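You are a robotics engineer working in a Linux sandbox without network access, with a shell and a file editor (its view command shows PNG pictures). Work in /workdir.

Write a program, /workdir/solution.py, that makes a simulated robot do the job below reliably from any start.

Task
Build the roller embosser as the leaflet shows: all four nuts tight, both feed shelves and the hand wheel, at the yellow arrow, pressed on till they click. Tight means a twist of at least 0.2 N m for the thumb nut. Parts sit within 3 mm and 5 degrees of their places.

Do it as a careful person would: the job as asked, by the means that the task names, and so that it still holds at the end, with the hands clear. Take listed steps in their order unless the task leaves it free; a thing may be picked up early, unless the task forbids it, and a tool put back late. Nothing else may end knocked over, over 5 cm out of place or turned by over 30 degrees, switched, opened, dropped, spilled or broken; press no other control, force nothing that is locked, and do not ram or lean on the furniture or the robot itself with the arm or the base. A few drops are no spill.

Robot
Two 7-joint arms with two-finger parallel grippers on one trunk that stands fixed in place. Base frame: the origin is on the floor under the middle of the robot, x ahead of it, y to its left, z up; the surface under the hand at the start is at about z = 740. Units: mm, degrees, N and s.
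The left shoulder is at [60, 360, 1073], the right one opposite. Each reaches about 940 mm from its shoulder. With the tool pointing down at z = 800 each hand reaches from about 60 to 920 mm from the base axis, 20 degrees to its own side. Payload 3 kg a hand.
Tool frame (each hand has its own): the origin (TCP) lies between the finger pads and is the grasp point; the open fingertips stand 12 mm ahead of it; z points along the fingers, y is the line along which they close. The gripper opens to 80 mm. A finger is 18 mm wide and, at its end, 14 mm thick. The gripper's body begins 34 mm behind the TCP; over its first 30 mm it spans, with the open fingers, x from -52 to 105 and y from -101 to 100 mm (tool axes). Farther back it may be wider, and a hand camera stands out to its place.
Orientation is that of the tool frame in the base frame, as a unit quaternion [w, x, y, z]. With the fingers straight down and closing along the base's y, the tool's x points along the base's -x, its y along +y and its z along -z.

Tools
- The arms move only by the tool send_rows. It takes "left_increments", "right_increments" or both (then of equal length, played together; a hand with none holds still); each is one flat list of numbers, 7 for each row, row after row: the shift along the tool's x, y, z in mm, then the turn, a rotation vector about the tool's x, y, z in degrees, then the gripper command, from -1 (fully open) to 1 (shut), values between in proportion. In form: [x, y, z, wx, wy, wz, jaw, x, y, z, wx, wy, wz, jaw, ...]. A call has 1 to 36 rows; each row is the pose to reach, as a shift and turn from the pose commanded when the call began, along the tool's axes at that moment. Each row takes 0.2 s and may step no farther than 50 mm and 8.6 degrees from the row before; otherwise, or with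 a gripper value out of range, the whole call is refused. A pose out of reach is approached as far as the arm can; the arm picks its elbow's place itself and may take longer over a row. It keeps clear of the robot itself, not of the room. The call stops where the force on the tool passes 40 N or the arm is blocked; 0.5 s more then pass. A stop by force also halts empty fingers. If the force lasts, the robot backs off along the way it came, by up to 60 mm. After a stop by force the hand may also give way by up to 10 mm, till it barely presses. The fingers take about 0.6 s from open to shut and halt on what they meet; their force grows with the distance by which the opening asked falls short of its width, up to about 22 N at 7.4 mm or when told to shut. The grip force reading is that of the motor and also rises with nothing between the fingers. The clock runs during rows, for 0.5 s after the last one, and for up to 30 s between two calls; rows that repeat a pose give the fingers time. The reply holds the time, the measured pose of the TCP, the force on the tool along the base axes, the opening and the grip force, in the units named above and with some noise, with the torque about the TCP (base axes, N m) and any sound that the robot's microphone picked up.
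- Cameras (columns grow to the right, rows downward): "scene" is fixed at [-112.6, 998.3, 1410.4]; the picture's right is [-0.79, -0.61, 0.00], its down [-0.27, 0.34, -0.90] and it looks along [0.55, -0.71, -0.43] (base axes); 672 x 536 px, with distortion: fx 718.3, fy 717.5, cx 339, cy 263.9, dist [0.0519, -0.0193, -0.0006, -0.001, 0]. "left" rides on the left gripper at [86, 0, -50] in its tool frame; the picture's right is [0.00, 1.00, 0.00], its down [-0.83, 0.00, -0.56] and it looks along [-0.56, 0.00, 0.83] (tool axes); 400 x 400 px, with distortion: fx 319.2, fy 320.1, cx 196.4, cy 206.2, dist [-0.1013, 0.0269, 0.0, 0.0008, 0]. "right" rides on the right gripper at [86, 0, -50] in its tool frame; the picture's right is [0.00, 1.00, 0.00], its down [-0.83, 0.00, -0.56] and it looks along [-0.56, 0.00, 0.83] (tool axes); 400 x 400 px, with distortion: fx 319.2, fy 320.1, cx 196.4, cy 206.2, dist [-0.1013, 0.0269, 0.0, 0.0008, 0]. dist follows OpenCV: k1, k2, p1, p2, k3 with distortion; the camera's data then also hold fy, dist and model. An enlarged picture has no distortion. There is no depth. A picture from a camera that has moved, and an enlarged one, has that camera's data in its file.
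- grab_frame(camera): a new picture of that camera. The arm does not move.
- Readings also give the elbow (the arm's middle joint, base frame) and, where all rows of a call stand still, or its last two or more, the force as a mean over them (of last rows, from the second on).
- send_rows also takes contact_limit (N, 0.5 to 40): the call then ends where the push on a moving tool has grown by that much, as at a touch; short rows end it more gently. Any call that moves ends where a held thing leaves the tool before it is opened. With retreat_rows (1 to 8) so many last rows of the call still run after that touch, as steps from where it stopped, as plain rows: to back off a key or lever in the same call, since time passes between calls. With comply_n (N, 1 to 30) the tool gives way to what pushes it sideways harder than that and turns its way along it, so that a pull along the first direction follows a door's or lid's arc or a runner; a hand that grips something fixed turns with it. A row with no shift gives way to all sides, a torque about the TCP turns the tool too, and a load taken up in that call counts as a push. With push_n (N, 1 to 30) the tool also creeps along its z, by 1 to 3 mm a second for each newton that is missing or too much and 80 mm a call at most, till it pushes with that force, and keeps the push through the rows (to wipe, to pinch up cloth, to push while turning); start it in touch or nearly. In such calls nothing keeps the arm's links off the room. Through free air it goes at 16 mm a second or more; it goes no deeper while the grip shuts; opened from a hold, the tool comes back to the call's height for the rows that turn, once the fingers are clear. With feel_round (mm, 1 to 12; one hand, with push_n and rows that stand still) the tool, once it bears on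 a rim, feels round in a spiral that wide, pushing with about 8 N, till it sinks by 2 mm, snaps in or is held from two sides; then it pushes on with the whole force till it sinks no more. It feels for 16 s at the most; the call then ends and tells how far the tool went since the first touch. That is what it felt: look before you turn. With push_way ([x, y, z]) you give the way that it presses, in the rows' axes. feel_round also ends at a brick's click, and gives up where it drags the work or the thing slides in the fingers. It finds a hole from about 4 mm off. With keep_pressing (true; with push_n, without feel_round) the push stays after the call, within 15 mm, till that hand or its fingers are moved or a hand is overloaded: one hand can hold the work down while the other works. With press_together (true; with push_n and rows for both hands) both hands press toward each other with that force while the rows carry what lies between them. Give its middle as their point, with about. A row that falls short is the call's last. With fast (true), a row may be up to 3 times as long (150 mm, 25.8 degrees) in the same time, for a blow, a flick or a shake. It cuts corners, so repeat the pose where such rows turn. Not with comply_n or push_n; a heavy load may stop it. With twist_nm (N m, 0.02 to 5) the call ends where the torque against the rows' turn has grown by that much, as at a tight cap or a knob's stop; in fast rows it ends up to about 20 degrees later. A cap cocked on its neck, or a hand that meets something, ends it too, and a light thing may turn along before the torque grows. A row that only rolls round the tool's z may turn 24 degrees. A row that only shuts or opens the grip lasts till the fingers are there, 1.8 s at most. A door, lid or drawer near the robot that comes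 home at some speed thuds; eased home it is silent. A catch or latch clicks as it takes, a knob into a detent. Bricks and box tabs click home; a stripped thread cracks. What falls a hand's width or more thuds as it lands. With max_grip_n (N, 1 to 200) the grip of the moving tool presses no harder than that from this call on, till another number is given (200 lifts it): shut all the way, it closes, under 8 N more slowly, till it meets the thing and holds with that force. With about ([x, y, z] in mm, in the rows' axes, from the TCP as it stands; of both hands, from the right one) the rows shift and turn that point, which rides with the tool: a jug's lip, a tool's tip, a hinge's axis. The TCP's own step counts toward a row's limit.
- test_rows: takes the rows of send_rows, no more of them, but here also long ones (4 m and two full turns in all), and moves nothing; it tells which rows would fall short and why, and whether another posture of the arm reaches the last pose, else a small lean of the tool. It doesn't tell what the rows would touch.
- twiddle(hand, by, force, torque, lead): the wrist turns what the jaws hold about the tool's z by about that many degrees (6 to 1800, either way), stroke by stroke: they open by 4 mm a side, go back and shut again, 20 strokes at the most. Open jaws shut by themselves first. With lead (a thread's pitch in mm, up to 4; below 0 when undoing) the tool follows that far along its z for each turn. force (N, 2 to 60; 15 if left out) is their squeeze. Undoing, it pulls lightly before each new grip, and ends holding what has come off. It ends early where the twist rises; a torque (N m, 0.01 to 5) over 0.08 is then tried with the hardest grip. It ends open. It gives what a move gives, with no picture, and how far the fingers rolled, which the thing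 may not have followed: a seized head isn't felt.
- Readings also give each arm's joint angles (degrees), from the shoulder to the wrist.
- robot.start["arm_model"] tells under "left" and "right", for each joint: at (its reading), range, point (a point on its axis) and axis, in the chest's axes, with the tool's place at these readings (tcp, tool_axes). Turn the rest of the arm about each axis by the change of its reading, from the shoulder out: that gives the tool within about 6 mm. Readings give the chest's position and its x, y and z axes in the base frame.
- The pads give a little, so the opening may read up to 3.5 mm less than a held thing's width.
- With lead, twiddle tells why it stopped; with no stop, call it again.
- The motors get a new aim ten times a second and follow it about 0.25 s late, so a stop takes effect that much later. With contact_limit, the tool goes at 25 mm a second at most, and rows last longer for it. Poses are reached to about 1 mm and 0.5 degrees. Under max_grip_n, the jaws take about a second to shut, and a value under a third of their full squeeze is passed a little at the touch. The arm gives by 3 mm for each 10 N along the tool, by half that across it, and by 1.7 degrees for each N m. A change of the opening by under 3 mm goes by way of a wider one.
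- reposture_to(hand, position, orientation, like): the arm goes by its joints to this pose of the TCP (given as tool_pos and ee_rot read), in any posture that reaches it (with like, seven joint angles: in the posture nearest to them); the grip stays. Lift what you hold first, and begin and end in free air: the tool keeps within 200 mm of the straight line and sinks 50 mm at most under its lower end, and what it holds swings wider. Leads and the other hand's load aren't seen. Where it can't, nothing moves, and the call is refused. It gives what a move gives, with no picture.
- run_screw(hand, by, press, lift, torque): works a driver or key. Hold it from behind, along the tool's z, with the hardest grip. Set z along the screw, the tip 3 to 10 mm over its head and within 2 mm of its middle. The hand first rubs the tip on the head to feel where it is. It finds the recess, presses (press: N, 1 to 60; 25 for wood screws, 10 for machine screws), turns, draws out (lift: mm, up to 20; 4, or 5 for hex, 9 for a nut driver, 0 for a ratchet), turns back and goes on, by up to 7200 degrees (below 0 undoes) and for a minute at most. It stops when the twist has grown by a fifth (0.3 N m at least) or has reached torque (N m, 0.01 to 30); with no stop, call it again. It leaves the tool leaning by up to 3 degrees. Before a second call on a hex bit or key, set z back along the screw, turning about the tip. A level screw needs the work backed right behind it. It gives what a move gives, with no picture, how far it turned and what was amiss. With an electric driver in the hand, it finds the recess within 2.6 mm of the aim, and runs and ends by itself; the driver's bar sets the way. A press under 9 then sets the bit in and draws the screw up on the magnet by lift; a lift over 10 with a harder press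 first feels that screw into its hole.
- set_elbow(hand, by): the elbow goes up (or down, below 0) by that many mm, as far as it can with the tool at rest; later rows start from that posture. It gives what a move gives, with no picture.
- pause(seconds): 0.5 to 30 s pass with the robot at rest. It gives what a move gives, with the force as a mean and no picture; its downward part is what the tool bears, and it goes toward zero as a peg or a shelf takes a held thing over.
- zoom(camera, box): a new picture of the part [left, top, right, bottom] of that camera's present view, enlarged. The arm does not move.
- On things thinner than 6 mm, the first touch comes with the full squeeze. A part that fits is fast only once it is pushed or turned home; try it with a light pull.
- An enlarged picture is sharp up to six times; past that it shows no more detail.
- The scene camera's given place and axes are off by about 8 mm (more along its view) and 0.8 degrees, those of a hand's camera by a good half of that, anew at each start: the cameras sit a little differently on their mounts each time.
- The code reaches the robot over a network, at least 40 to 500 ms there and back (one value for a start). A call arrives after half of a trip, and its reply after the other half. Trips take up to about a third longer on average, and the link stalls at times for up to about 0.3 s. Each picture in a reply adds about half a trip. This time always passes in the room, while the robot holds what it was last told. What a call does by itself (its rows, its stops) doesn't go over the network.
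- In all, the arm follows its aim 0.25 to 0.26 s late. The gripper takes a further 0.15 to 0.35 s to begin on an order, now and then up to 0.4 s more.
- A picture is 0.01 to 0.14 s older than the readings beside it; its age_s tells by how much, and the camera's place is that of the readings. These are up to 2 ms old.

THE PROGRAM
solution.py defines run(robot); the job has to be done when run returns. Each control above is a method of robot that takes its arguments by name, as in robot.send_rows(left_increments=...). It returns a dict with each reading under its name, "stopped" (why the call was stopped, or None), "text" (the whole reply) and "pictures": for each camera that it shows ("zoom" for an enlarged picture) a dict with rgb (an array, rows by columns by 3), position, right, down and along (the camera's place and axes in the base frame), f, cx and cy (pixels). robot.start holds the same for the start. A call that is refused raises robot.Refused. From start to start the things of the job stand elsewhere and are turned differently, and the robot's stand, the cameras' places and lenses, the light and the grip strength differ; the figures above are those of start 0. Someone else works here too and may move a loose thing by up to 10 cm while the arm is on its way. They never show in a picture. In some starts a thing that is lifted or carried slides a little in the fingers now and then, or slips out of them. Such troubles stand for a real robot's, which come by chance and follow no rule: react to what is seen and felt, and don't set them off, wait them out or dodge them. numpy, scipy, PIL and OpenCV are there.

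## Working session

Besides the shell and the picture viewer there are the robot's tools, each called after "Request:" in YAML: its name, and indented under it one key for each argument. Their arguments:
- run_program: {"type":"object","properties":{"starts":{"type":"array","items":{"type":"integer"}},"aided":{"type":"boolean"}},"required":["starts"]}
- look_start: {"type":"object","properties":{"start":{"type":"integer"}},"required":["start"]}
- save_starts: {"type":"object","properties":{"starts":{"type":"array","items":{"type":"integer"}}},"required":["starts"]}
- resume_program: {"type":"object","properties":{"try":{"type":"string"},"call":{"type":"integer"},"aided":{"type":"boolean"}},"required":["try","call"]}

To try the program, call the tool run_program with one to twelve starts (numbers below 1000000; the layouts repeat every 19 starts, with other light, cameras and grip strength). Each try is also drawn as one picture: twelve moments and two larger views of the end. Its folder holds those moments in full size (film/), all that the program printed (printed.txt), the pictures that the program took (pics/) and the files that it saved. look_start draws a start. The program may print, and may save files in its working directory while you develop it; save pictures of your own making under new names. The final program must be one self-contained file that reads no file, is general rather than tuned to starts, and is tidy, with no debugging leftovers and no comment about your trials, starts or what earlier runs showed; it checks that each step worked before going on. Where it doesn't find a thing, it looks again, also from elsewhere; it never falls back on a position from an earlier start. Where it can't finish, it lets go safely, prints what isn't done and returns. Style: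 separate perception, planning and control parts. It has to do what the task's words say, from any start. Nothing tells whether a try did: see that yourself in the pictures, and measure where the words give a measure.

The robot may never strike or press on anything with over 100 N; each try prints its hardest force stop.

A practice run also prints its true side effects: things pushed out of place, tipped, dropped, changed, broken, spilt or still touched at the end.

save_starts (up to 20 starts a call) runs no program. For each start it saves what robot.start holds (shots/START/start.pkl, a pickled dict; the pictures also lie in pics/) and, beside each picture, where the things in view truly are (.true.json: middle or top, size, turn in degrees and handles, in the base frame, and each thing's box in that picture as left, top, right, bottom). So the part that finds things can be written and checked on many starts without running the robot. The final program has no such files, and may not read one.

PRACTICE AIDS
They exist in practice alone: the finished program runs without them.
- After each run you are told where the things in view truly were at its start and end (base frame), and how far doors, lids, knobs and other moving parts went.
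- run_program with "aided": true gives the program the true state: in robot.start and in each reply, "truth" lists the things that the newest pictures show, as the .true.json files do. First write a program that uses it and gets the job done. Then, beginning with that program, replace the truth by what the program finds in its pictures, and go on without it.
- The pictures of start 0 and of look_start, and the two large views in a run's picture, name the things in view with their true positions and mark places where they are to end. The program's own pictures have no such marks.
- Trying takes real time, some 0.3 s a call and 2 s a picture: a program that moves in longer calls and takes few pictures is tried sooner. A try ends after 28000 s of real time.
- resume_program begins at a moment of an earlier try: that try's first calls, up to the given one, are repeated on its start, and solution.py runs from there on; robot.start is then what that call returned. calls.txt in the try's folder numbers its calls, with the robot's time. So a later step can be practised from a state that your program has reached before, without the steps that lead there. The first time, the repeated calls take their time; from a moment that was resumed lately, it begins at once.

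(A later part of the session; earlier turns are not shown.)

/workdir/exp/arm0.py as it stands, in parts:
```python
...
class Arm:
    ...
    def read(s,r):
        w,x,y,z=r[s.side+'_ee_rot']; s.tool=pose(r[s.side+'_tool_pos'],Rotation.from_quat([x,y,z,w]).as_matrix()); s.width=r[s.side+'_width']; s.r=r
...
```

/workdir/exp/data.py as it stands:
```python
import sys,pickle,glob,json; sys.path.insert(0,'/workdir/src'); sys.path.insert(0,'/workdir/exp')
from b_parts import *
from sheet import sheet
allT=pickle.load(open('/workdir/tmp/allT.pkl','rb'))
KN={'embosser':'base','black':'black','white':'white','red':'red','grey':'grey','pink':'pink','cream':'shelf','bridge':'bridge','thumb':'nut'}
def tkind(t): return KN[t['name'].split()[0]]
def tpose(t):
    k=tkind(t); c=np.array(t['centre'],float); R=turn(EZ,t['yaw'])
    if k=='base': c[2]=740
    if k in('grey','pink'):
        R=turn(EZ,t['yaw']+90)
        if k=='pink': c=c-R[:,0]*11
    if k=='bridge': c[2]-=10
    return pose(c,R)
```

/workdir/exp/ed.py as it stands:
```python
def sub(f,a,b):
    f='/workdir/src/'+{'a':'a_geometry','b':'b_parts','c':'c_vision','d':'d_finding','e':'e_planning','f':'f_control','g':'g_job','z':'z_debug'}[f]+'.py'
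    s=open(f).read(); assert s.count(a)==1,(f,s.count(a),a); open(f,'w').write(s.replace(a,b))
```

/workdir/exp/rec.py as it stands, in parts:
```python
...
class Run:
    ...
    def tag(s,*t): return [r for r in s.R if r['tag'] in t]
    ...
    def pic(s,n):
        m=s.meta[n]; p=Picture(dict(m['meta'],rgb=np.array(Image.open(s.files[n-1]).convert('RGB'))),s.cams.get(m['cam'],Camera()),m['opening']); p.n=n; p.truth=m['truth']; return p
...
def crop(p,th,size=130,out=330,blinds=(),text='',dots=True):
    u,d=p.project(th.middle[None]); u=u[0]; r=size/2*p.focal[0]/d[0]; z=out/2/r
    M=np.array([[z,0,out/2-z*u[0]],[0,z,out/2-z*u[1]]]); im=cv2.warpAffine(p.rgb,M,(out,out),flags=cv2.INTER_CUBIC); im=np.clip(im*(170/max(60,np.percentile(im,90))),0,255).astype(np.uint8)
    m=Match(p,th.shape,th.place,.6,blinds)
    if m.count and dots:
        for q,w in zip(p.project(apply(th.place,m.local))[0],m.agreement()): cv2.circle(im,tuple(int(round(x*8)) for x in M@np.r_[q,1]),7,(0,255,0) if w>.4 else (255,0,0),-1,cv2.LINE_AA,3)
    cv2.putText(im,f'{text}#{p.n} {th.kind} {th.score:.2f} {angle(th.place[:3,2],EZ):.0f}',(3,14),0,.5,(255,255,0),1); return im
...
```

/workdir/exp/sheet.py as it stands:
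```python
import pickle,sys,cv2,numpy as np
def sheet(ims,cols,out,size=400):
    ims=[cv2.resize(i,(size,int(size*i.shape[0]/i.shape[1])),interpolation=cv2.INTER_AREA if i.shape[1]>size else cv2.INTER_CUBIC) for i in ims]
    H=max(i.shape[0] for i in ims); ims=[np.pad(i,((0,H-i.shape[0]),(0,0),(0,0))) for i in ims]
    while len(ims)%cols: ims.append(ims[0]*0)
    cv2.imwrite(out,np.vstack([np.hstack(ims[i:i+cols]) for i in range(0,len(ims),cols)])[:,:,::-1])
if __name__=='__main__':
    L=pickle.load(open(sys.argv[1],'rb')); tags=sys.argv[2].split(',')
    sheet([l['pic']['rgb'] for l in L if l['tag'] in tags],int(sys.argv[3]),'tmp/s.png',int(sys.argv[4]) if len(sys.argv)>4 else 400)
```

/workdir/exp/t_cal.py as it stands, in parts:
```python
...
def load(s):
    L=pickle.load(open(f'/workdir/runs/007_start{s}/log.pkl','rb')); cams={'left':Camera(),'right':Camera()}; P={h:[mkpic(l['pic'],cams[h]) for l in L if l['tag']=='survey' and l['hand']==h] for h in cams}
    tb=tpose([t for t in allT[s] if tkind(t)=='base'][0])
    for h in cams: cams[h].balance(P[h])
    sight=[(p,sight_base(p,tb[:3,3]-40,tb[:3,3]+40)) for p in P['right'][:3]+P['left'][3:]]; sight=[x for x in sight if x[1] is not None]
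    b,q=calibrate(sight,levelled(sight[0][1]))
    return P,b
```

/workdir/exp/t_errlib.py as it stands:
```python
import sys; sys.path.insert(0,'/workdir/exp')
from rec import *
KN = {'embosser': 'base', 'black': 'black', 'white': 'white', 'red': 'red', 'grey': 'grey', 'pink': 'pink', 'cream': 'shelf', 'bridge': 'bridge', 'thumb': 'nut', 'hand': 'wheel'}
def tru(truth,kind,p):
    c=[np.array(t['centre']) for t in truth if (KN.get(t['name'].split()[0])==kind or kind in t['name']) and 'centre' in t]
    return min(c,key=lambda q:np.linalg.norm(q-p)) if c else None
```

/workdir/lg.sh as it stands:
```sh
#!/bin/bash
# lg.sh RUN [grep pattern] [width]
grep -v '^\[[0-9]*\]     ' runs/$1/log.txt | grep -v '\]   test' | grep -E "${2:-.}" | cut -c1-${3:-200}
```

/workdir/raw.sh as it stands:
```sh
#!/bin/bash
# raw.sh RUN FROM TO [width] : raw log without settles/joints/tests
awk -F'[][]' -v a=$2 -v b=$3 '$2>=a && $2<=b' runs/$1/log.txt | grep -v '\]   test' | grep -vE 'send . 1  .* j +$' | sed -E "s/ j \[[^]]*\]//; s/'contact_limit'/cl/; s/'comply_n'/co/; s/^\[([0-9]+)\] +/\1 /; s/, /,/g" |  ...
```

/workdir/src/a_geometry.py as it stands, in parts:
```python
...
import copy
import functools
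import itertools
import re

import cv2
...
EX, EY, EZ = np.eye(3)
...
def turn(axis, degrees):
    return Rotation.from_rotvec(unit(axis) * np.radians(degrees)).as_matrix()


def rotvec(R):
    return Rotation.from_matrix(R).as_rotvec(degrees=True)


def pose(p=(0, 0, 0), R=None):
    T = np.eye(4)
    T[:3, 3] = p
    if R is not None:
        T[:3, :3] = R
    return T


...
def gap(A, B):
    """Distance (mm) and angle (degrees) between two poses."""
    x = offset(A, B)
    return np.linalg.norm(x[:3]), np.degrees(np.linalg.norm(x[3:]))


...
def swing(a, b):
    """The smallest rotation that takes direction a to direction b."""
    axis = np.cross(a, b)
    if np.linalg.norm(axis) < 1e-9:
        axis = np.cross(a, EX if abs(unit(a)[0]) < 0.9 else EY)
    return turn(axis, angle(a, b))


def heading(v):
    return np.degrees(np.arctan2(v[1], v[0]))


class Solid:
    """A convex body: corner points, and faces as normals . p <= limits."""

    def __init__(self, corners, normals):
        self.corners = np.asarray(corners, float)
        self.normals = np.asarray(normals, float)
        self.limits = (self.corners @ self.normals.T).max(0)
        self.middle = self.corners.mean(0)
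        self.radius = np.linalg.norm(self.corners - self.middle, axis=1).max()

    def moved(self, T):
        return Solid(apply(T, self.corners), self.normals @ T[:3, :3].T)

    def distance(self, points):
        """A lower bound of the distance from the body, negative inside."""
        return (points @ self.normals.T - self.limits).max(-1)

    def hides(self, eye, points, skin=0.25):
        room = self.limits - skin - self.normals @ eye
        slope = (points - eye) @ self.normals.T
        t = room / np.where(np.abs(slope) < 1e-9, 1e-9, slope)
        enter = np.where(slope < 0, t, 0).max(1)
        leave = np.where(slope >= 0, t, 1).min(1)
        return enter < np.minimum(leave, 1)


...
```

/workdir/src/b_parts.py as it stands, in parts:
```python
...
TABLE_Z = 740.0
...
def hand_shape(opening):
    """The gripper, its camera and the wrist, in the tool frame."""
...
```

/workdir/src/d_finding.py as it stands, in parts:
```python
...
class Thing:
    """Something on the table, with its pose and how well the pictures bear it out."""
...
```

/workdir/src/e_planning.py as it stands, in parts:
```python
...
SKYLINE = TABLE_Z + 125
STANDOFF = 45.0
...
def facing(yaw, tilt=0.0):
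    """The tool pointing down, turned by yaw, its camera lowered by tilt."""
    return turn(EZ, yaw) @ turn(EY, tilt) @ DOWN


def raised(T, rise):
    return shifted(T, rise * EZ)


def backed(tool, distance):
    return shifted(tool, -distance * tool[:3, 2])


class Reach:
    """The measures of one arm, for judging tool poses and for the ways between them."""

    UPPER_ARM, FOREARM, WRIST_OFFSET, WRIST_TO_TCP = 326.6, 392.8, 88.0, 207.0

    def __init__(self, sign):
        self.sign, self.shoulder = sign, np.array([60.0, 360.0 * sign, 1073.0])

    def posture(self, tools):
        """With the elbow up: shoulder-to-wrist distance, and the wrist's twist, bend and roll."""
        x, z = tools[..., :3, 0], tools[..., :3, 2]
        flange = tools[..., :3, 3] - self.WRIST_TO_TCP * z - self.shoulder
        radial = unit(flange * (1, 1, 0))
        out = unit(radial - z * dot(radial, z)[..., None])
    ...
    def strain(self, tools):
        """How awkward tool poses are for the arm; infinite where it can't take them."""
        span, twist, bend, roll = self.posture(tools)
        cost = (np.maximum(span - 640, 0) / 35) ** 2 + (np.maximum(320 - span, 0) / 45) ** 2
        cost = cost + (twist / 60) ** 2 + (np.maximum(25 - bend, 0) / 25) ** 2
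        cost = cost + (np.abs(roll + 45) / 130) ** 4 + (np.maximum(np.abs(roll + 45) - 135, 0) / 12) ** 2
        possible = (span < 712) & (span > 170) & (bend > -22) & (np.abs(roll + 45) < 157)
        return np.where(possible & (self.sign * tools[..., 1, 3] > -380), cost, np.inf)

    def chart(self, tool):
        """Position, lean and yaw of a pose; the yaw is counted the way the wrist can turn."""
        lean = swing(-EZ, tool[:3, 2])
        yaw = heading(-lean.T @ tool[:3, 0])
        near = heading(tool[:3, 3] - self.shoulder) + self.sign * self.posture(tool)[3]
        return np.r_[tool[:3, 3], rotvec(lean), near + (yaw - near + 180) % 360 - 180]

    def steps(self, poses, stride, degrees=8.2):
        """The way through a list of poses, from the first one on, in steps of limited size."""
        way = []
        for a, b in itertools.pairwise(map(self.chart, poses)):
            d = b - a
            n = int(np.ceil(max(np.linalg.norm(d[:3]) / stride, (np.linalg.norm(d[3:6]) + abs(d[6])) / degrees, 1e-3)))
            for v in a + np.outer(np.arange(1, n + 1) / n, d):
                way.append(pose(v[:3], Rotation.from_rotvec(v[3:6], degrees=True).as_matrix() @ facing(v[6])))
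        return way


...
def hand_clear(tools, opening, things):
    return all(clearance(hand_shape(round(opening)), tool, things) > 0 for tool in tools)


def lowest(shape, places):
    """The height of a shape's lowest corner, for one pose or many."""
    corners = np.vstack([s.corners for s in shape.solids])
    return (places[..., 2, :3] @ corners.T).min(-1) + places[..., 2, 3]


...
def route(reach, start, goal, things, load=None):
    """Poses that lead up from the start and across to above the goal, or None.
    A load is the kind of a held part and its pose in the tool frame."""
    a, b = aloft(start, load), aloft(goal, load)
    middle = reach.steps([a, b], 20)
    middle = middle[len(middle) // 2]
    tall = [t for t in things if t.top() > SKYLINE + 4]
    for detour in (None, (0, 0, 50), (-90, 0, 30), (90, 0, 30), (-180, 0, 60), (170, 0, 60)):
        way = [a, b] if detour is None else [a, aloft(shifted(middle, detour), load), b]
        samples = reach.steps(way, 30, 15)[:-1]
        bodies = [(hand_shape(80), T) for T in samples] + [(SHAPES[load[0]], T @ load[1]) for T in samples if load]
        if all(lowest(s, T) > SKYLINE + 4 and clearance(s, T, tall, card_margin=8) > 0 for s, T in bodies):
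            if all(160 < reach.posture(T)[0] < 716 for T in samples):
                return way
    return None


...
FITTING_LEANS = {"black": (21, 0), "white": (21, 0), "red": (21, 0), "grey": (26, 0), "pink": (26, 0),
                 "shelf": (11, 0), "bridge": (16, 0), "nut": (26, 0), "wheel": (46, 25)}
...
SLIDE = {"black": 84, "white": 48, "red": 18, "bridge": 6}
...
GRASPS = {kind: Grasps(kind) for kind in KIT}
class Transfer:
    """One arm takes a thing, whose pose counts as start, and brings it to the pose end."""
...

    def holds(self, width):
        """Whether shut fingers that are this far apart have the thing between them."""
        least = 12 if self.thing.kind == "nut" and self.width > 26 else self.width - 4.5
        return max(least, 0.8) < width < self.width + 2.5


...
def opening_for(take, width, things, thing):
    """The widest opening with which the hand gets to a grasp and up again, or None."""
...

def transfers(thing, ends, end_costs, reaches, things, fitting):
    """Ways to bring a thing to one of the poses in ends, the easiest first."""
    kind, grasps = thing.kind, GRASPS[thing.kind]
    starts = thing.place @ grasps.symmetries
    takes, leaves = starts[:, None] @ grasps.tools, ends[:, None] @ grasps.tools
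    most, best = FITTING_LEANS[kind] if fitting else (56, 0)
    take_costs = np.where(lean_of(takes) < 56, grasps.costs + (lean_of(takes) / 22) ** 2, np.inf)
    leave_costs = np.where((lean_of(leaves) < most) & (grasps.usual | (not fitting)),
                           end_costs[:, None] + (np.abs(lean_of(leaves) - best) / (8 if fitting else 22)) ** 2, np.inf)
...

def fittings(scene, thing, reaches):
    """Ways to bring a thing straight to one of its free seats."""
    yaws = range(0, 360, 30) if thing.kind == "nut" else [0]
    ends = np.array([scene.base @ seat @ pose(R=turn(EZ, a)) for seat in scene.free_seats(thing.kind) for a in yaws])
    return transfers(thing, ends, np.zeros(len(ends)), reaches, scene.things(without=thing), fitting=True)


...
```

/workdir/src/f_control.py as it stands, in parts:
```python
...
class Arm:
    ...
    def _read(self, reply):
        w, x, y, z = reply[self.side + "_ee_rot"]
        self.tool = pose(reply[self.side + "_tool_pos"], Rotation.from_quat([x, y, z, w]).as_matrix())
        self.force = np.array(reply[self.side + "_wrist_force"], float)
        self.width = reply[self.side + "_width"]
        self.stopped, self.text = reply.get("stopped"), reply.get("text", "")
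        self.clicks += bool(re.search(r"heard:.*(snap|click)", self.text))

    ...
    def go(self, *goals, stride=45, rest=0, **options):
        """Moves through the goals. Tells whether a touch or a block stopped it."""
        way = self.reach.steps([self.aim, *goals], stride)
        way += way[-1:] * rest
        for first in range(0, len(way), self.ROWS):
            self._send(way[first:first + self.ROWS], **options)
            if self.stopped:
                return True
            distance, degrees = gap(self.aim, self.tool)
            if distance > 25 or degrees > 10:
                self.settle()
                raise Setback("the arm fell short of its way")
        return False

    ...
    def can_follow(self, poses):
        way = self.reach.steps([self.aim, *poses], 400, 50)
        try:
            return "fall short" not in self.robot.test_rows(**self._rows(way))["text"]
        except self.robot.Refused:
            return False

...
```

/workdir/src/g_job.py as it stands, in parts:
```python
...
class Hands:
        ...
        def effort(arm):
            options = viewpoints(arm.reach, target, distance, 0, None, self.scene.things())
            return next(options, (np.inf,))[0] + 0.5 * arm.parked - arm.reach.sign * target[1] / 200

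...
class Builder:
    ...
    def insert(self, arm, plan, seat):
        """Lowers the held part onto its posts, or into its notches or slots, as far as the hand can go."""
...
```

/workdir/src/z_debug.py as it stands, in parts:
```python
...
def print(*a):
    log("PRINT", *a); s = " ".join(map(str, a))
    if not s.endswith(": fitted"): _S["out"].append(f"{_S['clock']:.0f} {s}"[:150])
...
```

```bash
cd /workdir; for r in runs/01[789]_*; do echo "== $r: $(grep PRINT $r/log.txt | grep -v ': fitted' | sed -E 's/PRINT //' | cut -c1-70 | uniq -f1 | head -7 | tr '\n' ';')"; done; grep -h "left the tool" runs/01[789]_*/log.txt | cut -c1-200
```

```text
== runs/017_start1: [226] black foot block: it is not where it was seen;[308] Not finished: black foot block: it did not work in 3 attempts. S;
== runs/017_start13: [639] The embosser is built.;
== runs/017_start6: [251] black foot block: it has been moved;[310] black foot block: moving a white bearing block out of its way;[733] The embosser is built.;
== runs/018_start0: [847] bridge plate: the base doesn't show where it was;[1153] bridge plate: it slipped out of the fingers;[1219] bridge plate: the base doesn't show where it was;[1432] Not finished: bridge plate: it did not work in 12 attempts. Sti;
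== runs/018_start10: [207] black foot block: setting it down elsewhere for a better grip;[514] white bearing block: it doesn't sit in its place;[986] bridge plate: the base doesn't show where it was;[1529] Not finished: bridge plate: it did not work in 12 attempts. Sti;
== runs/018_start13: [321] black foot block: it slipped out of the fingers;[361] black foot block: setting it down elsewhere for a better grip;[1062] bridge plate: the base doesn't show where it was;[1389] bridge plate: it slipped out of the fingers;[1458] bridge plate: the base doesn't show where it was;[1674] Not finished: bridge plate: it did not work in 12 attempts. Sti;
== runs/018_start15: [392] Not finished: the base was not found. Still to fit: 2 x black fo;
== runs/018_start3: [337] grey roller: moving a hand wheel out of its way;[383] grey roller: the fingers can't get at it;[595] Not finished: grey roller: it did not work in 12 attempts. Still;
== runs/018_start4: [273] black foot block: it doesn't sit in its place;[361] black foot block: it slipped out of the fingers;[447] black foot block: it doesn't sit in its place;[495] black foot block: it is not where it was seen;[521] black foot block: setting it down elsewhere for a better grip;[663] black foot block: it is not where it was seen;[766] black foot block: setting it down elsewhere for a better grip;
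== runs/018_start8: [754] red pressure block: it doesn't sit in its place;[847] bridge plate: the base doesn't show where it was;[1364] Not finished: bridge plate: it did not work in 12 attempts. Sti;
== runs/018_start9: [252] black foot block: it doesn't sit in its place;[324] black foot block: the base had to be looked for;[368] black foot block: setting it down elsewhere for a better grip;[416] black foot block: it slipped out of the fingers;[458] black foot block: setting it down elsewhere for a better grip;[566] black foot block: it doesn't sit in its place;[831] white bearing block: setting it down elsewhere for a better grip;
== runs/019_start1: [441] white bearing block: setting it down elsewhere for a better grip;[1159] thumb nut: it doesn't sit in its place;[1238] thumb nut: it is stuck;[1757] Not finished: thumb nut: it did not work in 12 attempts. Still ;
== runs/019_start12: [846] feed shelf: it doesn't show in its place;[971] feed shelf: the hand met something on its way;[1069] feed shelf: the arm fell short of its way;[1438] Not finished: no further feed shelf was found. Still to fit: 2 ;
== runs/019_start15: [459] white bearing block: it doesn't sit in its place;[946] red pressure block: setting it down elsewhere for a better grip;[1027] red pressure block: it is not where it was seen;[1314] Not finished: no further red pressure block was found. Still to;
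== runs/019_start16: [195] black foot block: setting it down elsewhere for a better grip;[807] red pressure block: setting it down elsewhere for a better grip;[934] red pressure block: it slipped out of the fingers;[3092] The embosser is built.;
== runs/019_start2: [189] black foot block: setting it down elsewhere for a better grip;[330] black foot block: it slipped out of the fingers;
== runs/019_start3: [321] grey roller: the arm fell short of its way;[759] Not finished: grey roller: it did not work in 12 attempts. Still;
== runs/019_start5: [224] black foot block: it has been moved;[2773] thumb nut: it doesn't get tight;[2790] thumb nut: the hand met something on its way;[2946] thumb nut: it doesn't get tight;[2966] thumb nut: the hand met something on its way;[3123] Not finished: thumb nut: it did not work in 12 attempts. Still ;
== runs/019_start7: [852] red pressure block: setting it down elsewhere for a better grip;[1129] thumb nut: it has been moved;[2750] The embosser is built.;
[1124]     send r 13  [637.4, -180.3, 904.1] F [-1.4, 2.3, 1.4] w 0.2 j [-4, 23, 22, 115, -12, 43, -59] STOP row 9: the held thing left the tool 
[290]     send l 17  [629.8, -65.0, 911.1] F [-1.8, -1.8, -0.6] w 0.1 j [24, 38, 14, 88, -9, 53, 20] STOP row 11: the held thing left the tool 
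[1371]     send r 14  [558.5, -156.9, 903.0] F [-0.4, 0.6, -0.1] w 0.0 j [-3, 14, 25, 129, -10, 37, -46] STOP row 13: the held thing left the tool heard: thud
[330]     send l 21  [598.9, -60.8, 908.5] F [0.1, -0.5, -0.6] w 0.2 j [14, 37, 28, 94, -21, 54, -40] STOP row 9: the held thing left the tool heard: thud
[1709]     send r 13  [525.7, -205.0, 900.9] F [-0.3, 2.7, 0.9] w 0.1 j [-5, 7, 23, 139, -5, 34, -65] STOP row 9: the held thing left the tool 
[388]     send r 20  [437.8, 119.7, 904.5] F [0.1, 0.1, -0.2] w 0.0 j [26, 42, 41, 91, -45, 86, -24] STOP row 8: the held thing left the tool 
[852]     send l 14  [484.0, 283.5, 798.2] F [0.2, -0.1, -0.3] w 0.0 j [-8, 26, 16, 127, -3, 57, 11] STOP row 14: the held thing left the tool heard: thud
[901]     send l 21  [568.8, 219.8, 893.4] F [-0.5, -0.9, 1.5] w 0.0 j [4, 12, 10, 132, -4, 34, 1] STOP row 7: the held thing left the tool 
[1011]     send l 21  [651.8, 177.0, 895.6] F [-0.9, -1.7, 0.2] w 0.0 j [1, 25, 16, 111, -11, 44, -42] STOP row 11: the held thing left the tool heard: thud
[304]     send l 21  [381.1, 85.0, 910.1] F [1.0, 0.1, 0.7] w 0.0 j [6, -3, 35, 147, -6, 41, -11] STOP row 8: the held thing left the tool 
```

```bash
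cd /workdir; ls runs/019_start7 runs/019_start7/pics | head -30; cat exp/rec.py; cat exp/ed.py; ls exp tmp | tr '\n' ' '
```

```text
runs/019_start7:
calls.txt
film
film.png
log.txt
pics
printed.txt
rec.pkl
solution.py

runs/019_start7/pics:
000_left.json
000_left.png
000_right.json
000_right.png
000_scene.json
000_scene.png
015_left.json
015_left.png
019_left.json
019_left.png
024_left.json
024_left.png
030_left.json
030_left.png
035_left.json
035_left.png
046_right.json
046_right.png
050_right.json
import sys,pickle,glob,re,functools; sys.path.insert(0,'/workdir/src'); sys.path.insert(0,'/workdir/exp')
from g_job import *
from sheet import sheet
from PIL import Image
class Run:
    def __init__(s,name):
        s.dir=glob.glob(f'/workdir/runs/{name}')[0]; s.R=[]
        with open(s.dir+'/rec.pkl','rb') as f:
            while True:
                try: s.R.append(pickle.load(f))
                except Exception: break
        s.files=sorted((f for f in glob.glob(s.dir+'/pics/*.png') if not f.split('/')[-1].startswith('000_')),key=lambda f:int(f.split('/')[-1].split('_')[0]))
        s.meta={r['n']:r for r in s.R if r['tag']=='pic'}; s.cams={}
        for r in s.tag('cal')[-1:]:
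            for k,(e,c) in r['cams'].items(): s.cams[k]=Camera(); s.cams[k].error,s.cams[k].cast=e,c
    def tag(s,*t): return [r for r in s.R if r['tag'] in t]
    @functools.cache
    def pic(s,n):
        m=s.meta[n]; p=Picture(dict(m['meta'],rgb=np.array(Image.open(s.files[n-1]).convert('RGB'))),s.cams.get(m['cam'],Camera()),m['opening']); p.n=n; p.truth=m['truth']; return p
    def pics(s,r): return [s.pic(n) for n in r['pics']]
def T(l): return [Thing(*x) for x in l]
def crop(p,th,size=130,out=330,blinds=(),text='',dots=True):
    u,d=p.project(th.middle[None]); u=u[0]; r=size/2*p.focal[0]/d[0]; z=out/2/r
    M=np.array([[z,0,out/2-z*u[0]],[0,z,out/2-z*u[1]]]); im=cv2.warpAffine(p.rgb,M,(out,out),flags=cv2.INTER_CUBIC); im=np.clip(im*(170/max(60,np.percentile(im,90))),0,255).astype(np.uint8)
    m=Match(p,th.shape,th.place,.6,blinds)
    if m.count and dots:
        for q,w in zip(p.project(apply(th.place,m.local))[0],m.agreement()): cv2.circle(im,tuple(int(round(x*8)) for x in M@np.r_[q,1]),7,(0,255,0) if w>.4 else (255,0,0),-1,cv2.LINE_AA,3)
    cv2.putText(im,f'{text}#{p.n} {th.kind} {th.score:.2f} {angle(th.place[:3,2],EZ):.0f}',(3,14),0,.5,(255,255,0),1); return im
def scene_of(run):
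    sc=Scene(); sc.base=run.tag('cal')[-1]['base']; f=run.tag('find'); sc.furniture=T(f[0]['found']); sc.loose=T(f[1]['found']); sc.cradles=[t for t in sc.loose if t.kind in('grey','pink','wheel')]; return sc
def sub(f,a,b):
    f='/workdir/src/'+{'a':'a_geometry','b':'b_parts','c':'c_vision','d':'d_finding','e':'e_planning','f':'f_control','g':'g_job','z':'z_debug'}[f]+'.py'
    s=open(f).read(); assert s.count(a)==1,(f,s.count(a),a); open(f,'w').write(s.replace(a,b))
exp: arm0.py colstat.py data.py ed.py fit0.py lib0.py lib1.py m1.py m2.py m3.py m4.py m_base.py m_chk.py m_leaf.py m_parts.py m_parts2.py q.py rec.py sheet.py short.py t_15.py t_b.py t_cal.py t_det.py t_err.py t_errlib.py t_held.py t_inset.py t_loc.py t_loc2.py t_plan.py t_plan2.py t_v.py topview.py tw.py  tmp: M8.pkl a.png allT.pkl e1.py e2.py e3.py e4.py e5.py leaf0.png leaf1.png leaf2.png log.txt rec.pkl s.png s1.png s2.png sc0.png sc12.png sc18.png sc6.png scene0.pkl scene14.pkl scene2.pkl scene6.pkl t2.py t3.py 
```

```bash
cd /workdir; cat exp/t_held.py; ./raw.sh 019_start12 760 850 150 | grep -v "^[0-9]* send . [0-9]* *\[" | head -50
```

```text
import sys; sys.path.insert(0,'/workdir/exp')
from rec import *
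from t_errlib import tru
import collections
D=collections.defaultdict(list)
for name in sorted(glob.glob('/workdir/runs/01[89]_*')):
    R=Run(name.split('/')[-1]); B={r['pics'][0]:r for r in R.tag('base') if len(r['pics'])==1}; prev=-9
    for r in R.tag('held'):
        n=r['pics'][0]; first=n>prev+1; prev=n
        if not first: continue
        k=r['kind']; m=R.meta[n]; t=tru(m['truth'],k,r['place'][:3,3])
        if t is None: continue
        c=dict(pink=(11,0,0),bridge=(0,0,10)).get(k,(0,0,0)); A=r['tool'][:3,:3]; p=R.pic(n)
        tight=fit(SHAPES[k],r['old'],[p],stiffness(.12,.12),FINE[2:])
        mid=fit(SHAPES[k],r['old'],[p],stiffness((.4,.3,.4),(.3,.5,.3),A),FINE)
        loose=held_pose(k,r['old'],r['tool'],p)
        e=lambda T:(apply(T,c)-t)@A
        D[k].append(np.r_[e(r['old']),e(mid[0]),e(loose[0]),tight[1],mid[1],loose[1]])
        if np.linalg.norm(e(r['old']))>2.6 or np.linalg.norm(e(loose[0]))>2.6: print(name[-11:],k,n,'exp',e(r['old']).round(1),'mid',e(mid[0]).round(1),'loose',e(loose[0]).round(1),np.round([tight[1],mid[1],loose[1]],2))
for k,v in D.items():
    v=np.array(v); print(k,len(v),*[f"{n} {np.mean(v[:,i:i+3],0).round(1)}±{np.std(v[:,i:i+3],0).round(1)}" for n,i in (('exp',0),('mid',3),('loose',6))],v[:,9:].mean(0).round(2))
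764 send r 9 {cl: 8} [627.6,-15.4,823.5] F [-0.1,-0.2,0.1] w 0.1  
769 send r 11 {cl: 15.0} [628.0,-15.3,822.0] F [0.3,-0.4,1.6] w 0.1 STOP row 8: changed 
783 send r 9 {cl: 8} [626.7,-38.8,824.2] F [-0.4,-0.7,0.0] w 0.1  
787 send r 11 {cl: 24.0} [628.2,-39.2,822.2] F [0.3,-0.9,1.3] w 0.1 STOP row 10: changed 
794 BASE [61] True 0.76 [0.3,0.8,0.2][0.0,0.0,-0.3] [581.1,-39.9,740.2] y-88.2 t0.1 TRUE[581.0,-40.0,800.0] y-88.0 t0
794 SEAT shelf [61] 0.22 [0.5,-0.0,10.9][6.1,0.1,0.4] [624.2,-39.1,794.0] y-87.8 t6.0 TRUE[627.0,-39.0,786.0] y-88.0 t12
811 BASE [61,62,63] True 0.74 [-0.1,-0.1,0.2][-0.0,0.0,-0.0] [581.1,-40.0,740.4] y-88.2 t0.1 TRUE[581.0,-40.0,800.0] y-88.0 t0
811 SEAT shelf [61,62,63] 0.16 [0.6,-2.2,1.9][-0.2,-1.5,-0.1] [621.9,-39.4,785.2] y-88.3 t1.5 TRUE[627.0,-39.0,786.0] y-88.0 t12
846 FIND 13s {'shelf': 1} [64,65,66] 
846 PRINT feed shelf: it doesn't show in its place
```

```bash
cd /workdir; ./raw.sh 019_start12 695 762 170; cat > tmp/v1.py <<'E'
import sys; sys.path.insert(0,'/workdir/exp')
from rec import *
R=Run('019_start12')
H=[r for r in R.tag('held') if r['kind']=='shelf'][:3]
ims=[crop(R.pic(r['pics'][0]),Thing('shelf',r['place'],r['score']),170,400) for r in H]
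s=R.tag('seat'); s=[r for r in s if r['kind']=='shelf'][1]
ims+=[crop(R.pic(n),Thing('shelf',s['old'],0),200,400,dots=False) for n in (61,62,63)]
sheet(ims,3,'/workdir/tmp/s.png') if sheet.__code__.co_argcount>=3 else print(sheet.__code__.co_varnames)
E
cat exp/sheet.py; python3 tmp/v1.py
```

```text
700 send r 15 {cl: 10.0,co: 2} [639.7,-85.0,823.8] F [-0.4,-0.3,7.5] w 5.2  
702 send r 2 {cl: 3.0,co: 2} [640.4,-84.8,822.9] F [0.1,1.4,0.5] w 5.2 STOP row 2: changed 
704 send r 2 {cl: 9.8,co: 2} [641.1,-84.6,822.7] F [-0.1,-1.0,6.1] w 5.2  
706 send r 2 {cl: 4.2,co: 2} [642.8,-84.6,821.6] F [-0.3,-0.5,0.9] w 5.2 STOP row 2: changed 
707 send r 1 {cl: 9.4,co: 2} [643.0,-84.6,821.4] F [-0.2,-0.8,3.8] w 5.2 j   
709 send r 1 {cl: 6.5,co: 2} [643.3,-84.4,821.4] F [-0.1,0.0,8.0] w 5.2 j   
713 send r 4  [642.4,-84.6,887.6] F [-0.5,-0.1,-0.2] w 16.0  
716 send r 3  [642.8,-84.4,891.9] F [0.4,0.5,0.1] w 16.0  
722 send r 11  [628.0,-38.6,891.1] F [-0.3,-1.0,0.1] w 0.1  
728 send r 9 {cl: 8} [627.6,-39.3,824.1] F [0.1,0.0,-0.3] w 0.1  
732 send r 11 {cl: 10.0} [628.0,-39.4,822.7] F [-0.2,-0.7,0.7] w 0.1 STOP row 6: changed 
735 send r 4  [626.7,-39.3,890.6] F [-0.8,0.3,0.2] w 0.1  
740 send r 6  [629.2,-63.3,891.6] F [0.4,1.0,0.1] w 0.1  
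746 send r 9 {cl: 8} [629.1,-62.4,824.3] F [-0.5,-0.3,0.1] w 0.1  
750 send r 11 {cl: 15.0} [629.2,-62.2,822.4] F [-0.1,0.1,0.3] w 0.1 STOP row 8: changed 
754 send r 4  [628.5,-62.4,890.5] F [0.5,0.8,0.2] w 0.1  
759 send r 8  [627.1,-16.2,890.3] F [0.0,-0.9,0.3] w 0.1  
import pickle,sys,cv2,numpy as np
def sheet(ims,cols,out,size=400):
    ims=[cv2.resize(i,(size,int(size*i.shape[0]/i.shape[1])),interpolation=cv2.INTER_AREA if i.shape[1]>size else cv2.INTER_CUBIC) for i in ims]
    H=max(i.shape[0] for i in ims); ims=[np.pad(i,((0,H-i.shape[0]),(0,0),(0,0))) for i in ims]
    while len(ims)%cols: ims.append(ims[0]*0)
    cv2.imwrite(out,np.vstack([np.hstack(ims[i:i+cols]) for i in range(0,len(ims),cols)])[:,:,::-1])
if __name__=='__main__':
    L=pickle.load(open(sys.argv[1],'rb')); tags=sys.argv[2].split(',')
    sheet([l['pic']['rgb'] for l in L if l['tag'] in tags],int(sys.argv[3]),'tmp/s.png',int(sys.argv[4]) if len(sys.argv)>4 else 400)
```

View /workdir/tmp/s.png

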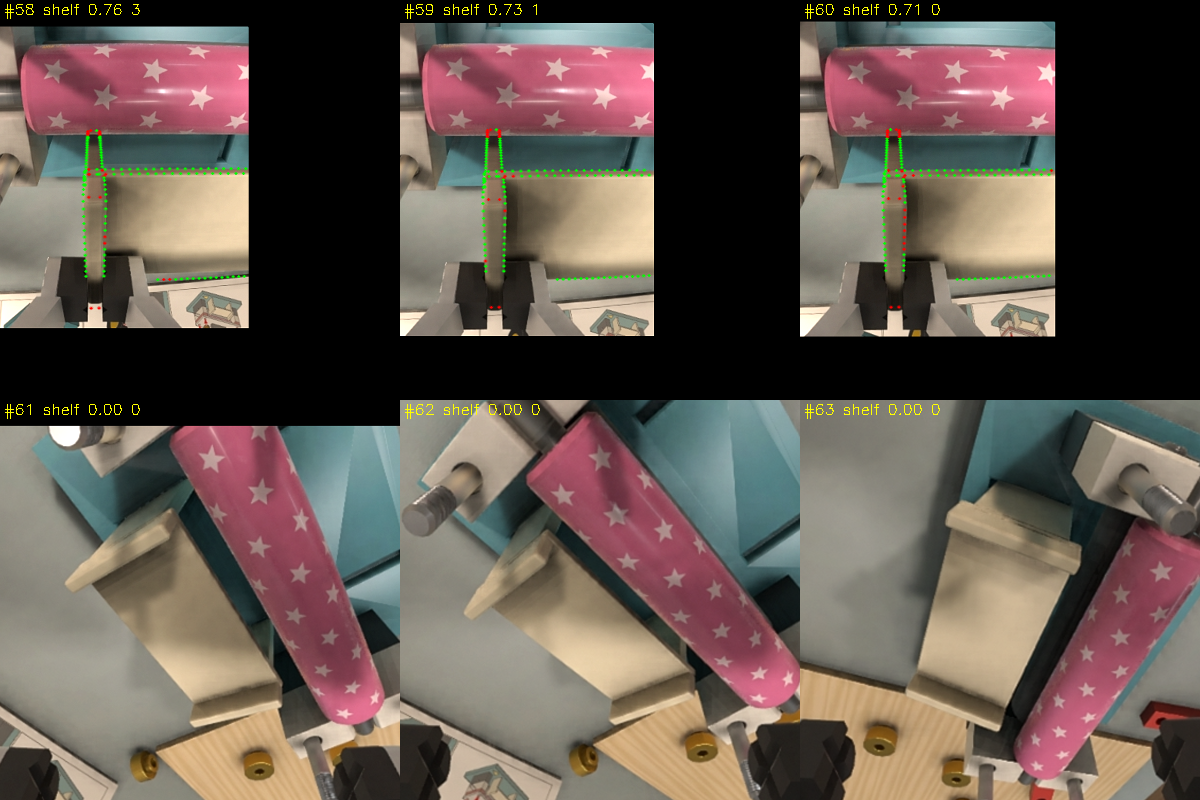

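```bash
cd /workdir; ./raw.sh 019_start12 660 700 170; ./lg.sh 019_start12 "HELD shelf" 200;  ./lg.sh 019_start7 "HELD shelf" 200; ./lg.sh 019_start16 "HELD shelf" 200
```

```text
660 send r 12  [470.8,-112.6,891.8] F [0.2,0.0,0.3] w 24.0  
663 send r 5 {cl: 10} [469.8,-112.2,852.7] F [0.3,0.0,0.6] w 24.0  
665 CONF 57 [-0.1,0.1,-0.6][-0.1,-0.3,0.1] TRUE[432.0,-82.0,773.0] y-57.0 t0
671 send r 6 {cl: 6} [469.7,-111.9,807.3] F [-0.1,-0.6,0.0] w 24.0  
674 send r 3 {cl: 14.0} [470.0,-112.3,819.7] F [0.1,-0.9,-1.2] w 5.2  
678 send r 11  [642.1,-83.4,860.1] F [-0.1,0.5,0.1] w 5.2  
681 send r 3  [640.0,-84.8,860.0] F [-0.7,-0.1,-0.8] w 5.2  
683 HELD shelf 58 0.76 [-0.3,0.0,-0.9][0.4,-3.4,-0.1] [624.1,-39.1,826.0] y-88.5 t3.3 TRUE[623.0,-39.0,826.0] y-89.0 t0
683 BASE [58] True 0.64 [-0.6,-0.2,-0.2][-0.0,0.0,0.3] [580.4,-40.4,740.2] y-88.1 t0.1 TRUE[581.0,-40.0,800.0] y-88.0 t0
686 send r 3  [641.4,-85.0,858.4] F [-0.4,0.3,-1.2] w 5.2  
687 HELD shelf 59 0.73 [-1.4,-0.2,3.6][-0.0,1.4,-0.2] [624.3,-39.5,822.0] y-87.7 t1.4 TRUE[622.0,-40.0,825.0] y-88.0 t3
687 BASE [59] True 0.74 [0.7,-0.3,-0.1][-0.0,0.0,-0.2] [581.1,-40.7,740.1] y-88.3 t0.1 TRUE[581.0,-40.0,800.0] y-88.0 t0
690 send r 3  [639.3,-85.9,862.0] F [0.5,0.1,-0.9] w 5.2  
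692 HELD shelf 60 0.71 [-0.8,0.3,0.4][-0.1,-0.3,0.1] [624.1,-40.0,824.7] y-88.3 t0.1 TRUE[621.0,-40.0,828.0] y-89.0 t2
692 BASE [60] True 0.66 [-0.3,-0.1,-0.1][-0.0,0.0,0.4] [580.8,-40.8,740.0] y-87.9 t0.1 TRUE[581.0,-40.0,800.0] y-88.0 t0
694 send r 3  [638.7,-85.2,862.6] F [0.1,0.4,-0.4] w 5.2  
700 send r 15 {cl: 10.0,co: 2} [639.7,-85.0,823.8] F [-0.4,-0.3,7.5] w 5.2  
[683] HELD shelf 58 0.76 [-0.3, 0.0, -0.9][0.4, -3.4, -0.1] [624.1, -39.1, 826.0] y-88.5 t3.3 TRUE[623.0, -39.0, 826.0] y-89.0 t0
[687] HELD shelf 59 0.73 [-1.4, -0.2, 3.6][-0.0, 1.4, -0.2] [624.3, -39.5, 822.0] y-87.7 t1.4 TRUE[622.0, -40.0, 825.0] y-88.0 t3
[692] HELD shelf 60 0.71 [-0.8, 0.3, 0.4][-0.1, -0.3, 0.1] [624.1, -40.0, 824.7] y-88.3 t0.1 TRUE[621.0, -40.0, 828.0] y-89.0 t2
[616] HELD shelf 59 0.74 [1.3, 0.1, -1.7][0.0, 0.6, -0.2] [489.2, -149.6, 825.4] y-80.2 t1.0 TRUE[490.0, -150.0, 826.0] y-80.0 t0
[710] HELD shelf 66 0.83 [0.3, 0.9, -0.1][0.1, 0.1, 0.1] [406.1, -164.3, 824.9] y-81.0 t0.2 TRUE[405.0, -163.0, 825.0] y99.0 t0
[656] HELD shelf 61 0.79 [0.4, 0.3, -0.2][-0.1, -0.7, 0.1] [517.1, -62.0, 825.0] y103.0 t0.6 TRUE[517.0, -62.0, 825.0] y103.0 t0
[740] HELD shelf 66 0.63 [0.7, -0.7, -1.7][-0.2, -1.4, 0.1] [600.1, -44.4, 826.4] y102.9 t1.1 TRUE[602.0, -43.0, 826.0] y103.0 t0
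```

```bash
cd /workdir; cp -r src tmp/src_019; cat > tmp/e1.py <<'E'
import sys; sys.path.insert(0,'/workdir/exp')
from ed import sub
sub('a',"import functools\nimport itertools\n","import functools\nimport heapq\nimport itertools\n")
sub('e','''(np.maximum(320 - span, 0) / 45) ** 2
''','''(np.maximum(320 - span, 0) / 45) ** 2
        cost = cost + (np.maximum(self.FOLDED + 25 - span, 0) / 6) ** 2
''')
sub('e','''    UPPER_ARM, FOREARM, WRIST_OFFSET, WRIST_TO_TCP = 326.6, 392.8, 88.0, 207.0
''','''    UPPER_ARM, FOREARM, WRIST_OFFSET, WRIST_TO_TCP = 326.6, 392.8, 88.0, 207.0
    FOLDED = 212.0
''')
sub('e','''    def chart(self, tool):
        """Position, lean and yaw of a pose; the yaw is counted the way the wrist can turn."""
        lean = swing(-EZ, tool[:3, 2])
        yaw = heading(-lean.T @ tool[:3, 0])
        near = heading(tool[:3, 3] - self.shoulder) + self.sign * self.posture(tool)[3]
        return np.r_[tool[:3, 3], rotvec(lean), near + (yaw - near + 180) % 360 - 180]

    def steps(self, poses, stride, degrees=8.2):
        """The way through a list of poses, from the first one on, in steps of limited size."""
        way = []
        for a, b in itertools.pairwise(map(self.chart, poses)):
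            d = b - a
''','''    def chart(self, tool, roll=None):
        """Position, lean and yaw of a pose; the yaw is counted the way the wrist can turn."""
        lean = swing(-EZ, tool[:3, 2])
        yaw = heading(-lean.T @ tool[:3, 0])
        near = heading(tool[:3, 3] - self.shoulder) + self.sign * (self.posture(tool)[3] if roll is None else roll)
        return np.r_[tool[:3, 3], rotvec(lean), near + wrapped(yaw - near)]

    def steps(self, poses, stride, degrees=8.2, roll=None):
        """The way through a list of poses in steps of limited size. It begins
        at the first of them, where the wrist's roll may be known."""
        way, a = [], self.chart(poses[0], roll)
        for goal in map(self.chart, poses[1:]):
            d = goal - a
            if abs(wrapped(d[6])) < 40 and np.linalg.norm(d[:2]) < 80:
                d[6] = wrapped(d[6])
''')
sub('e','''@ facing(v[6])))
        return way''','''@ facing(v[6])))
            a = a + d
        return way''')
sub('a','''class Solid:
''','''def wrapped(degrees):
    return (degrees + 180) % 360 - 180


class Solid:
''')
sub('e','''    for detour in (None, (0, 0, 50), (-90, 0, 30), (90, 0, 30), (-180, 0, 60), (170, 0, 60)):
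''','''    least = min(reach.FOLDED + 8, reach.posture(a)[0], reach.posture(b)[0]) - 8
    for detour in (None, (0, 0, 50), (-90, 0, 30), (90, 0, 30), (-180, 0, 60), (170, 0, 60)):
''')
sub('e',"if all(160 < reach.posture(T)[0] < 716 for T in samples):","if all(least < reach.posture(T)[0] < 716 for T in samples):")
s=open('/workdir/src/e_planning.py').read()
a=s.index("def transfers("); b=s.index("def fittings(")
s=s[:a]+'''def effort(reach, tools):
    """The strain of tool poses and of those above them; infinite where the hand would meet the table."""
    high = tools.copy()
    high[:, 2, 3] = np.maximum(high[:, 2, 3], SKYLINE + 45)
    strain = np.maximum(reach.strain(tools), reach.strain(high))
    return np.where(lowest(hand_shape(40), tools) > TABLE_Z + 1.2, strain, np.inf)


def cheapest(reach, places, grasp, costs):
    """Those of a part's poses in which an arm holds it most easily by a grasp, as (cost, index)."""
    live = np.flatnonzero(np.isfinite(costs))
    totals = costs[live] + effort(reach, places[live] @ grasp)
    return [(totals[k], live[k]) for k in np.argsort(totals)[:12] if totals[k] < np.inf]


def transfers(thing, ends, end_costs, reaches, things, fitting):
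    """Ways to bring a thing to one of the poses in ends, the easiest first."""
    kind, grasps = thing.kind, GRASPS[thing.kind]
    starts = thing.place @ grasps.symmetries
    most, best = FITTING_LEANS[kind] if fitting else (56, 0)
    take_leans, leave_leans = grasps.leans(starts), grasps.leans(ends)
    take_costs = np.where(take_leans < 56, grasps.costs + (take_leans / 22) ** 2, np.inf)
    leave_costs = np.where((leave_leans < most) & (grasps.usual | (not fitting)),
                           end_costs[:, None] + ((leave_leans - best) / (8 if fitting else 22)) ** 2, np.inf)

    @functools.cache
    def opening(n, i):
        return opening_for(starts[i] @ grasps.tools[n], grasps.widths[n], things, Thing(kind, starts[i]))

    @functools.cache
    def can_leave(n, j):
        tool = raised(ends[j] @ grasps.tools[n], SLIDE.get(kind, 0) * fitting)
        way = [raised(tool, rise) for rise in (0, 15, 40, 80)]
        way += [backed(tool, d) for d in (15, STANDOFF)] if kind != "wheel" or not fitting else []
        return hand_clear(way, min(80, grasps.widths[n] + 9), things)

    # A grasp waits in the queue at its lowest possible cost till its poses are worth working out.
    bounds = take_costs.min(0) + leave_costs.min(0)
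    queue = sorted((bounds[n], n, arm, ()) for n in np.flatnonzero(bounds < np.inf) for arm in range(len(reaches)))
    while queue and opening.cache_info().misses + can_leave.cache_info().misses < 2500:
        _, n, arm, pair = heapq.heappop(queue)
        reach, grasp = reaches[arm], grasps.tools[n]
        if pair:
            if opening(n, pair[0]) and can_leave(n, pair[1]):
                yield Transfer(reach, thing, starts[pair[0]], ends[pair[1]], grasp, grasps.widths[n], opening(n, pair[0]))
        elif (firsts := cheapest(reach, starts, grasp, take_costs[:, n])) and grasps.possible(n):
            for (a, i), (b, j) in itertools.product(firsts, cheapest(reach, ends, grasp, leave_costs[:, n])):
                heapq.heappush(queue, (a + b, n, arm, (i, j)))


'''+s[b:]
open('/workdir/src/e_planning.py','w').write(s)
sub('e','''    @functools.cache
    def possible(self, n):''','''    def leans(self, places):
        """How far the tool leans from the vertical, for each pose of the part and each grasp."""
        return np.degrees(np.arccos((-places[:, 2, :3] @ self.tools[:, :3, 2].T).clip(-1, 1)))

    @functools.cache
    def possible(self, n):''')
sub('e','''    def holds(self, width):''','''    def resembles(self, other):
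        distance, degrees = gap(self.start @ self.grasp, other.start @ other.grasp)
        return self.reach is other.reach and distance < 10 and degrees < 14

    def holds(self, width):''')
sub('f',"""        self.width = reply[self.side + "_width"]
""","""        self.width = reply[self.side + "_width"]
        self.roll = reply[self.side + "_joint angles"][-1]
""")
sub('f',"way = self.reach.steps([self.aim, *goals], stride)","way = self.reach.steps([self.aim, *goals], stride, roll=self.roll)")
sub('f',"way = self.reach.steps([self.aim, *poses], 400, 50)","way = self.reach.steps([self.aim, *poses], 400, 50, self.roll)")
E
python3 tmp/e1.py
cat > tmp/t1.py <<'E'
import sys,re; sys.path.insert(0,'/workdir/exp')
from rec import *
# model roll vs. real j7 from picture poses is not logged together; use the start pickles + park
import pickle
for s in range(0,19,3):
    st=pickle.load(open(f'/workdir/shots/{s}/start.pkl','rb'))
    for side,sg in (('left',1),('right',-1)):
        w,x,y,z=st[side+'_ee_rot']; T_=pose(st[side+'_tool_pos'],Rotation.from_quat([x,y,z,w]).as_matrix())
        print(side, round(float(Reach(sg).posture(T_)[3]),1), st[side+'_joint angles'][-1], end=' | ')
    print()
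E
python3 tmp/t1.py; cat exp/t_plan2.py | head -30
```

```text
left 13.8 13.2 | right 19.7 19.4 | 
left 34.5 34.3 | right 2.1 2.2 | 
left 8.4 8.8 | right 23.8 24.0 | 
left -2.3 -2.3 | right 16.3 16.5 | 
left 9.7 9.4 | right 15.9 15.8 | 
left 13.8 13.3 | right 14.0 14.6 | 
left -0.0 0.0 | right 34.4 34.3 | 
from rec import *
import time
RE=[Reach(1),Reach(-1)]
from data import allT,tpose,tkind
for s in (0,2,6,14):
    sc=Scene(); sc.base=tpose([t for t in allT[s] if tkind(t)=='base'][0]); sc.furniture,sc.loose=pickle.load(open(f'/workdir/tmp/scene{s}.pkl','rb'))
    sc.cradles=[t for t in sc.loose if t.kind in('grey','pink','wheel')]
    for k in KIT:
        for th in [t for t in sc.loose if t.kind==k]:
            if k=='nut':
                t=time.time(); p=next(fittings(sc,th,RE),None); how='fit'
                if p is None: p=next(stagings(sc,th,RE),None); how='stage'
                if p is None: print(s,'  ',k,'NONE',th.middle.round(),round(time.time()-t,1))
                elif how=='stage' or lean_of(p.start@p.grasp)>12 or time.time()-t>2: print(s,'  ',k,how,p.reach.sign,th.middle.round(),'tilt',int(angle(th.place[:3,2],EZ)),'w',p.width,p.opening,'lean',int(lean_of(p.start@p.grasp)),int(lean_of(p.end@p.grasp)),p.end[:3,3].round(),int(angle(p.end[:3,2],EZ)),round(time.time()-t,1))
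            sc.loose.remove(th); sc.fitted.append((k,sc.free_seats(k)[0]))
```

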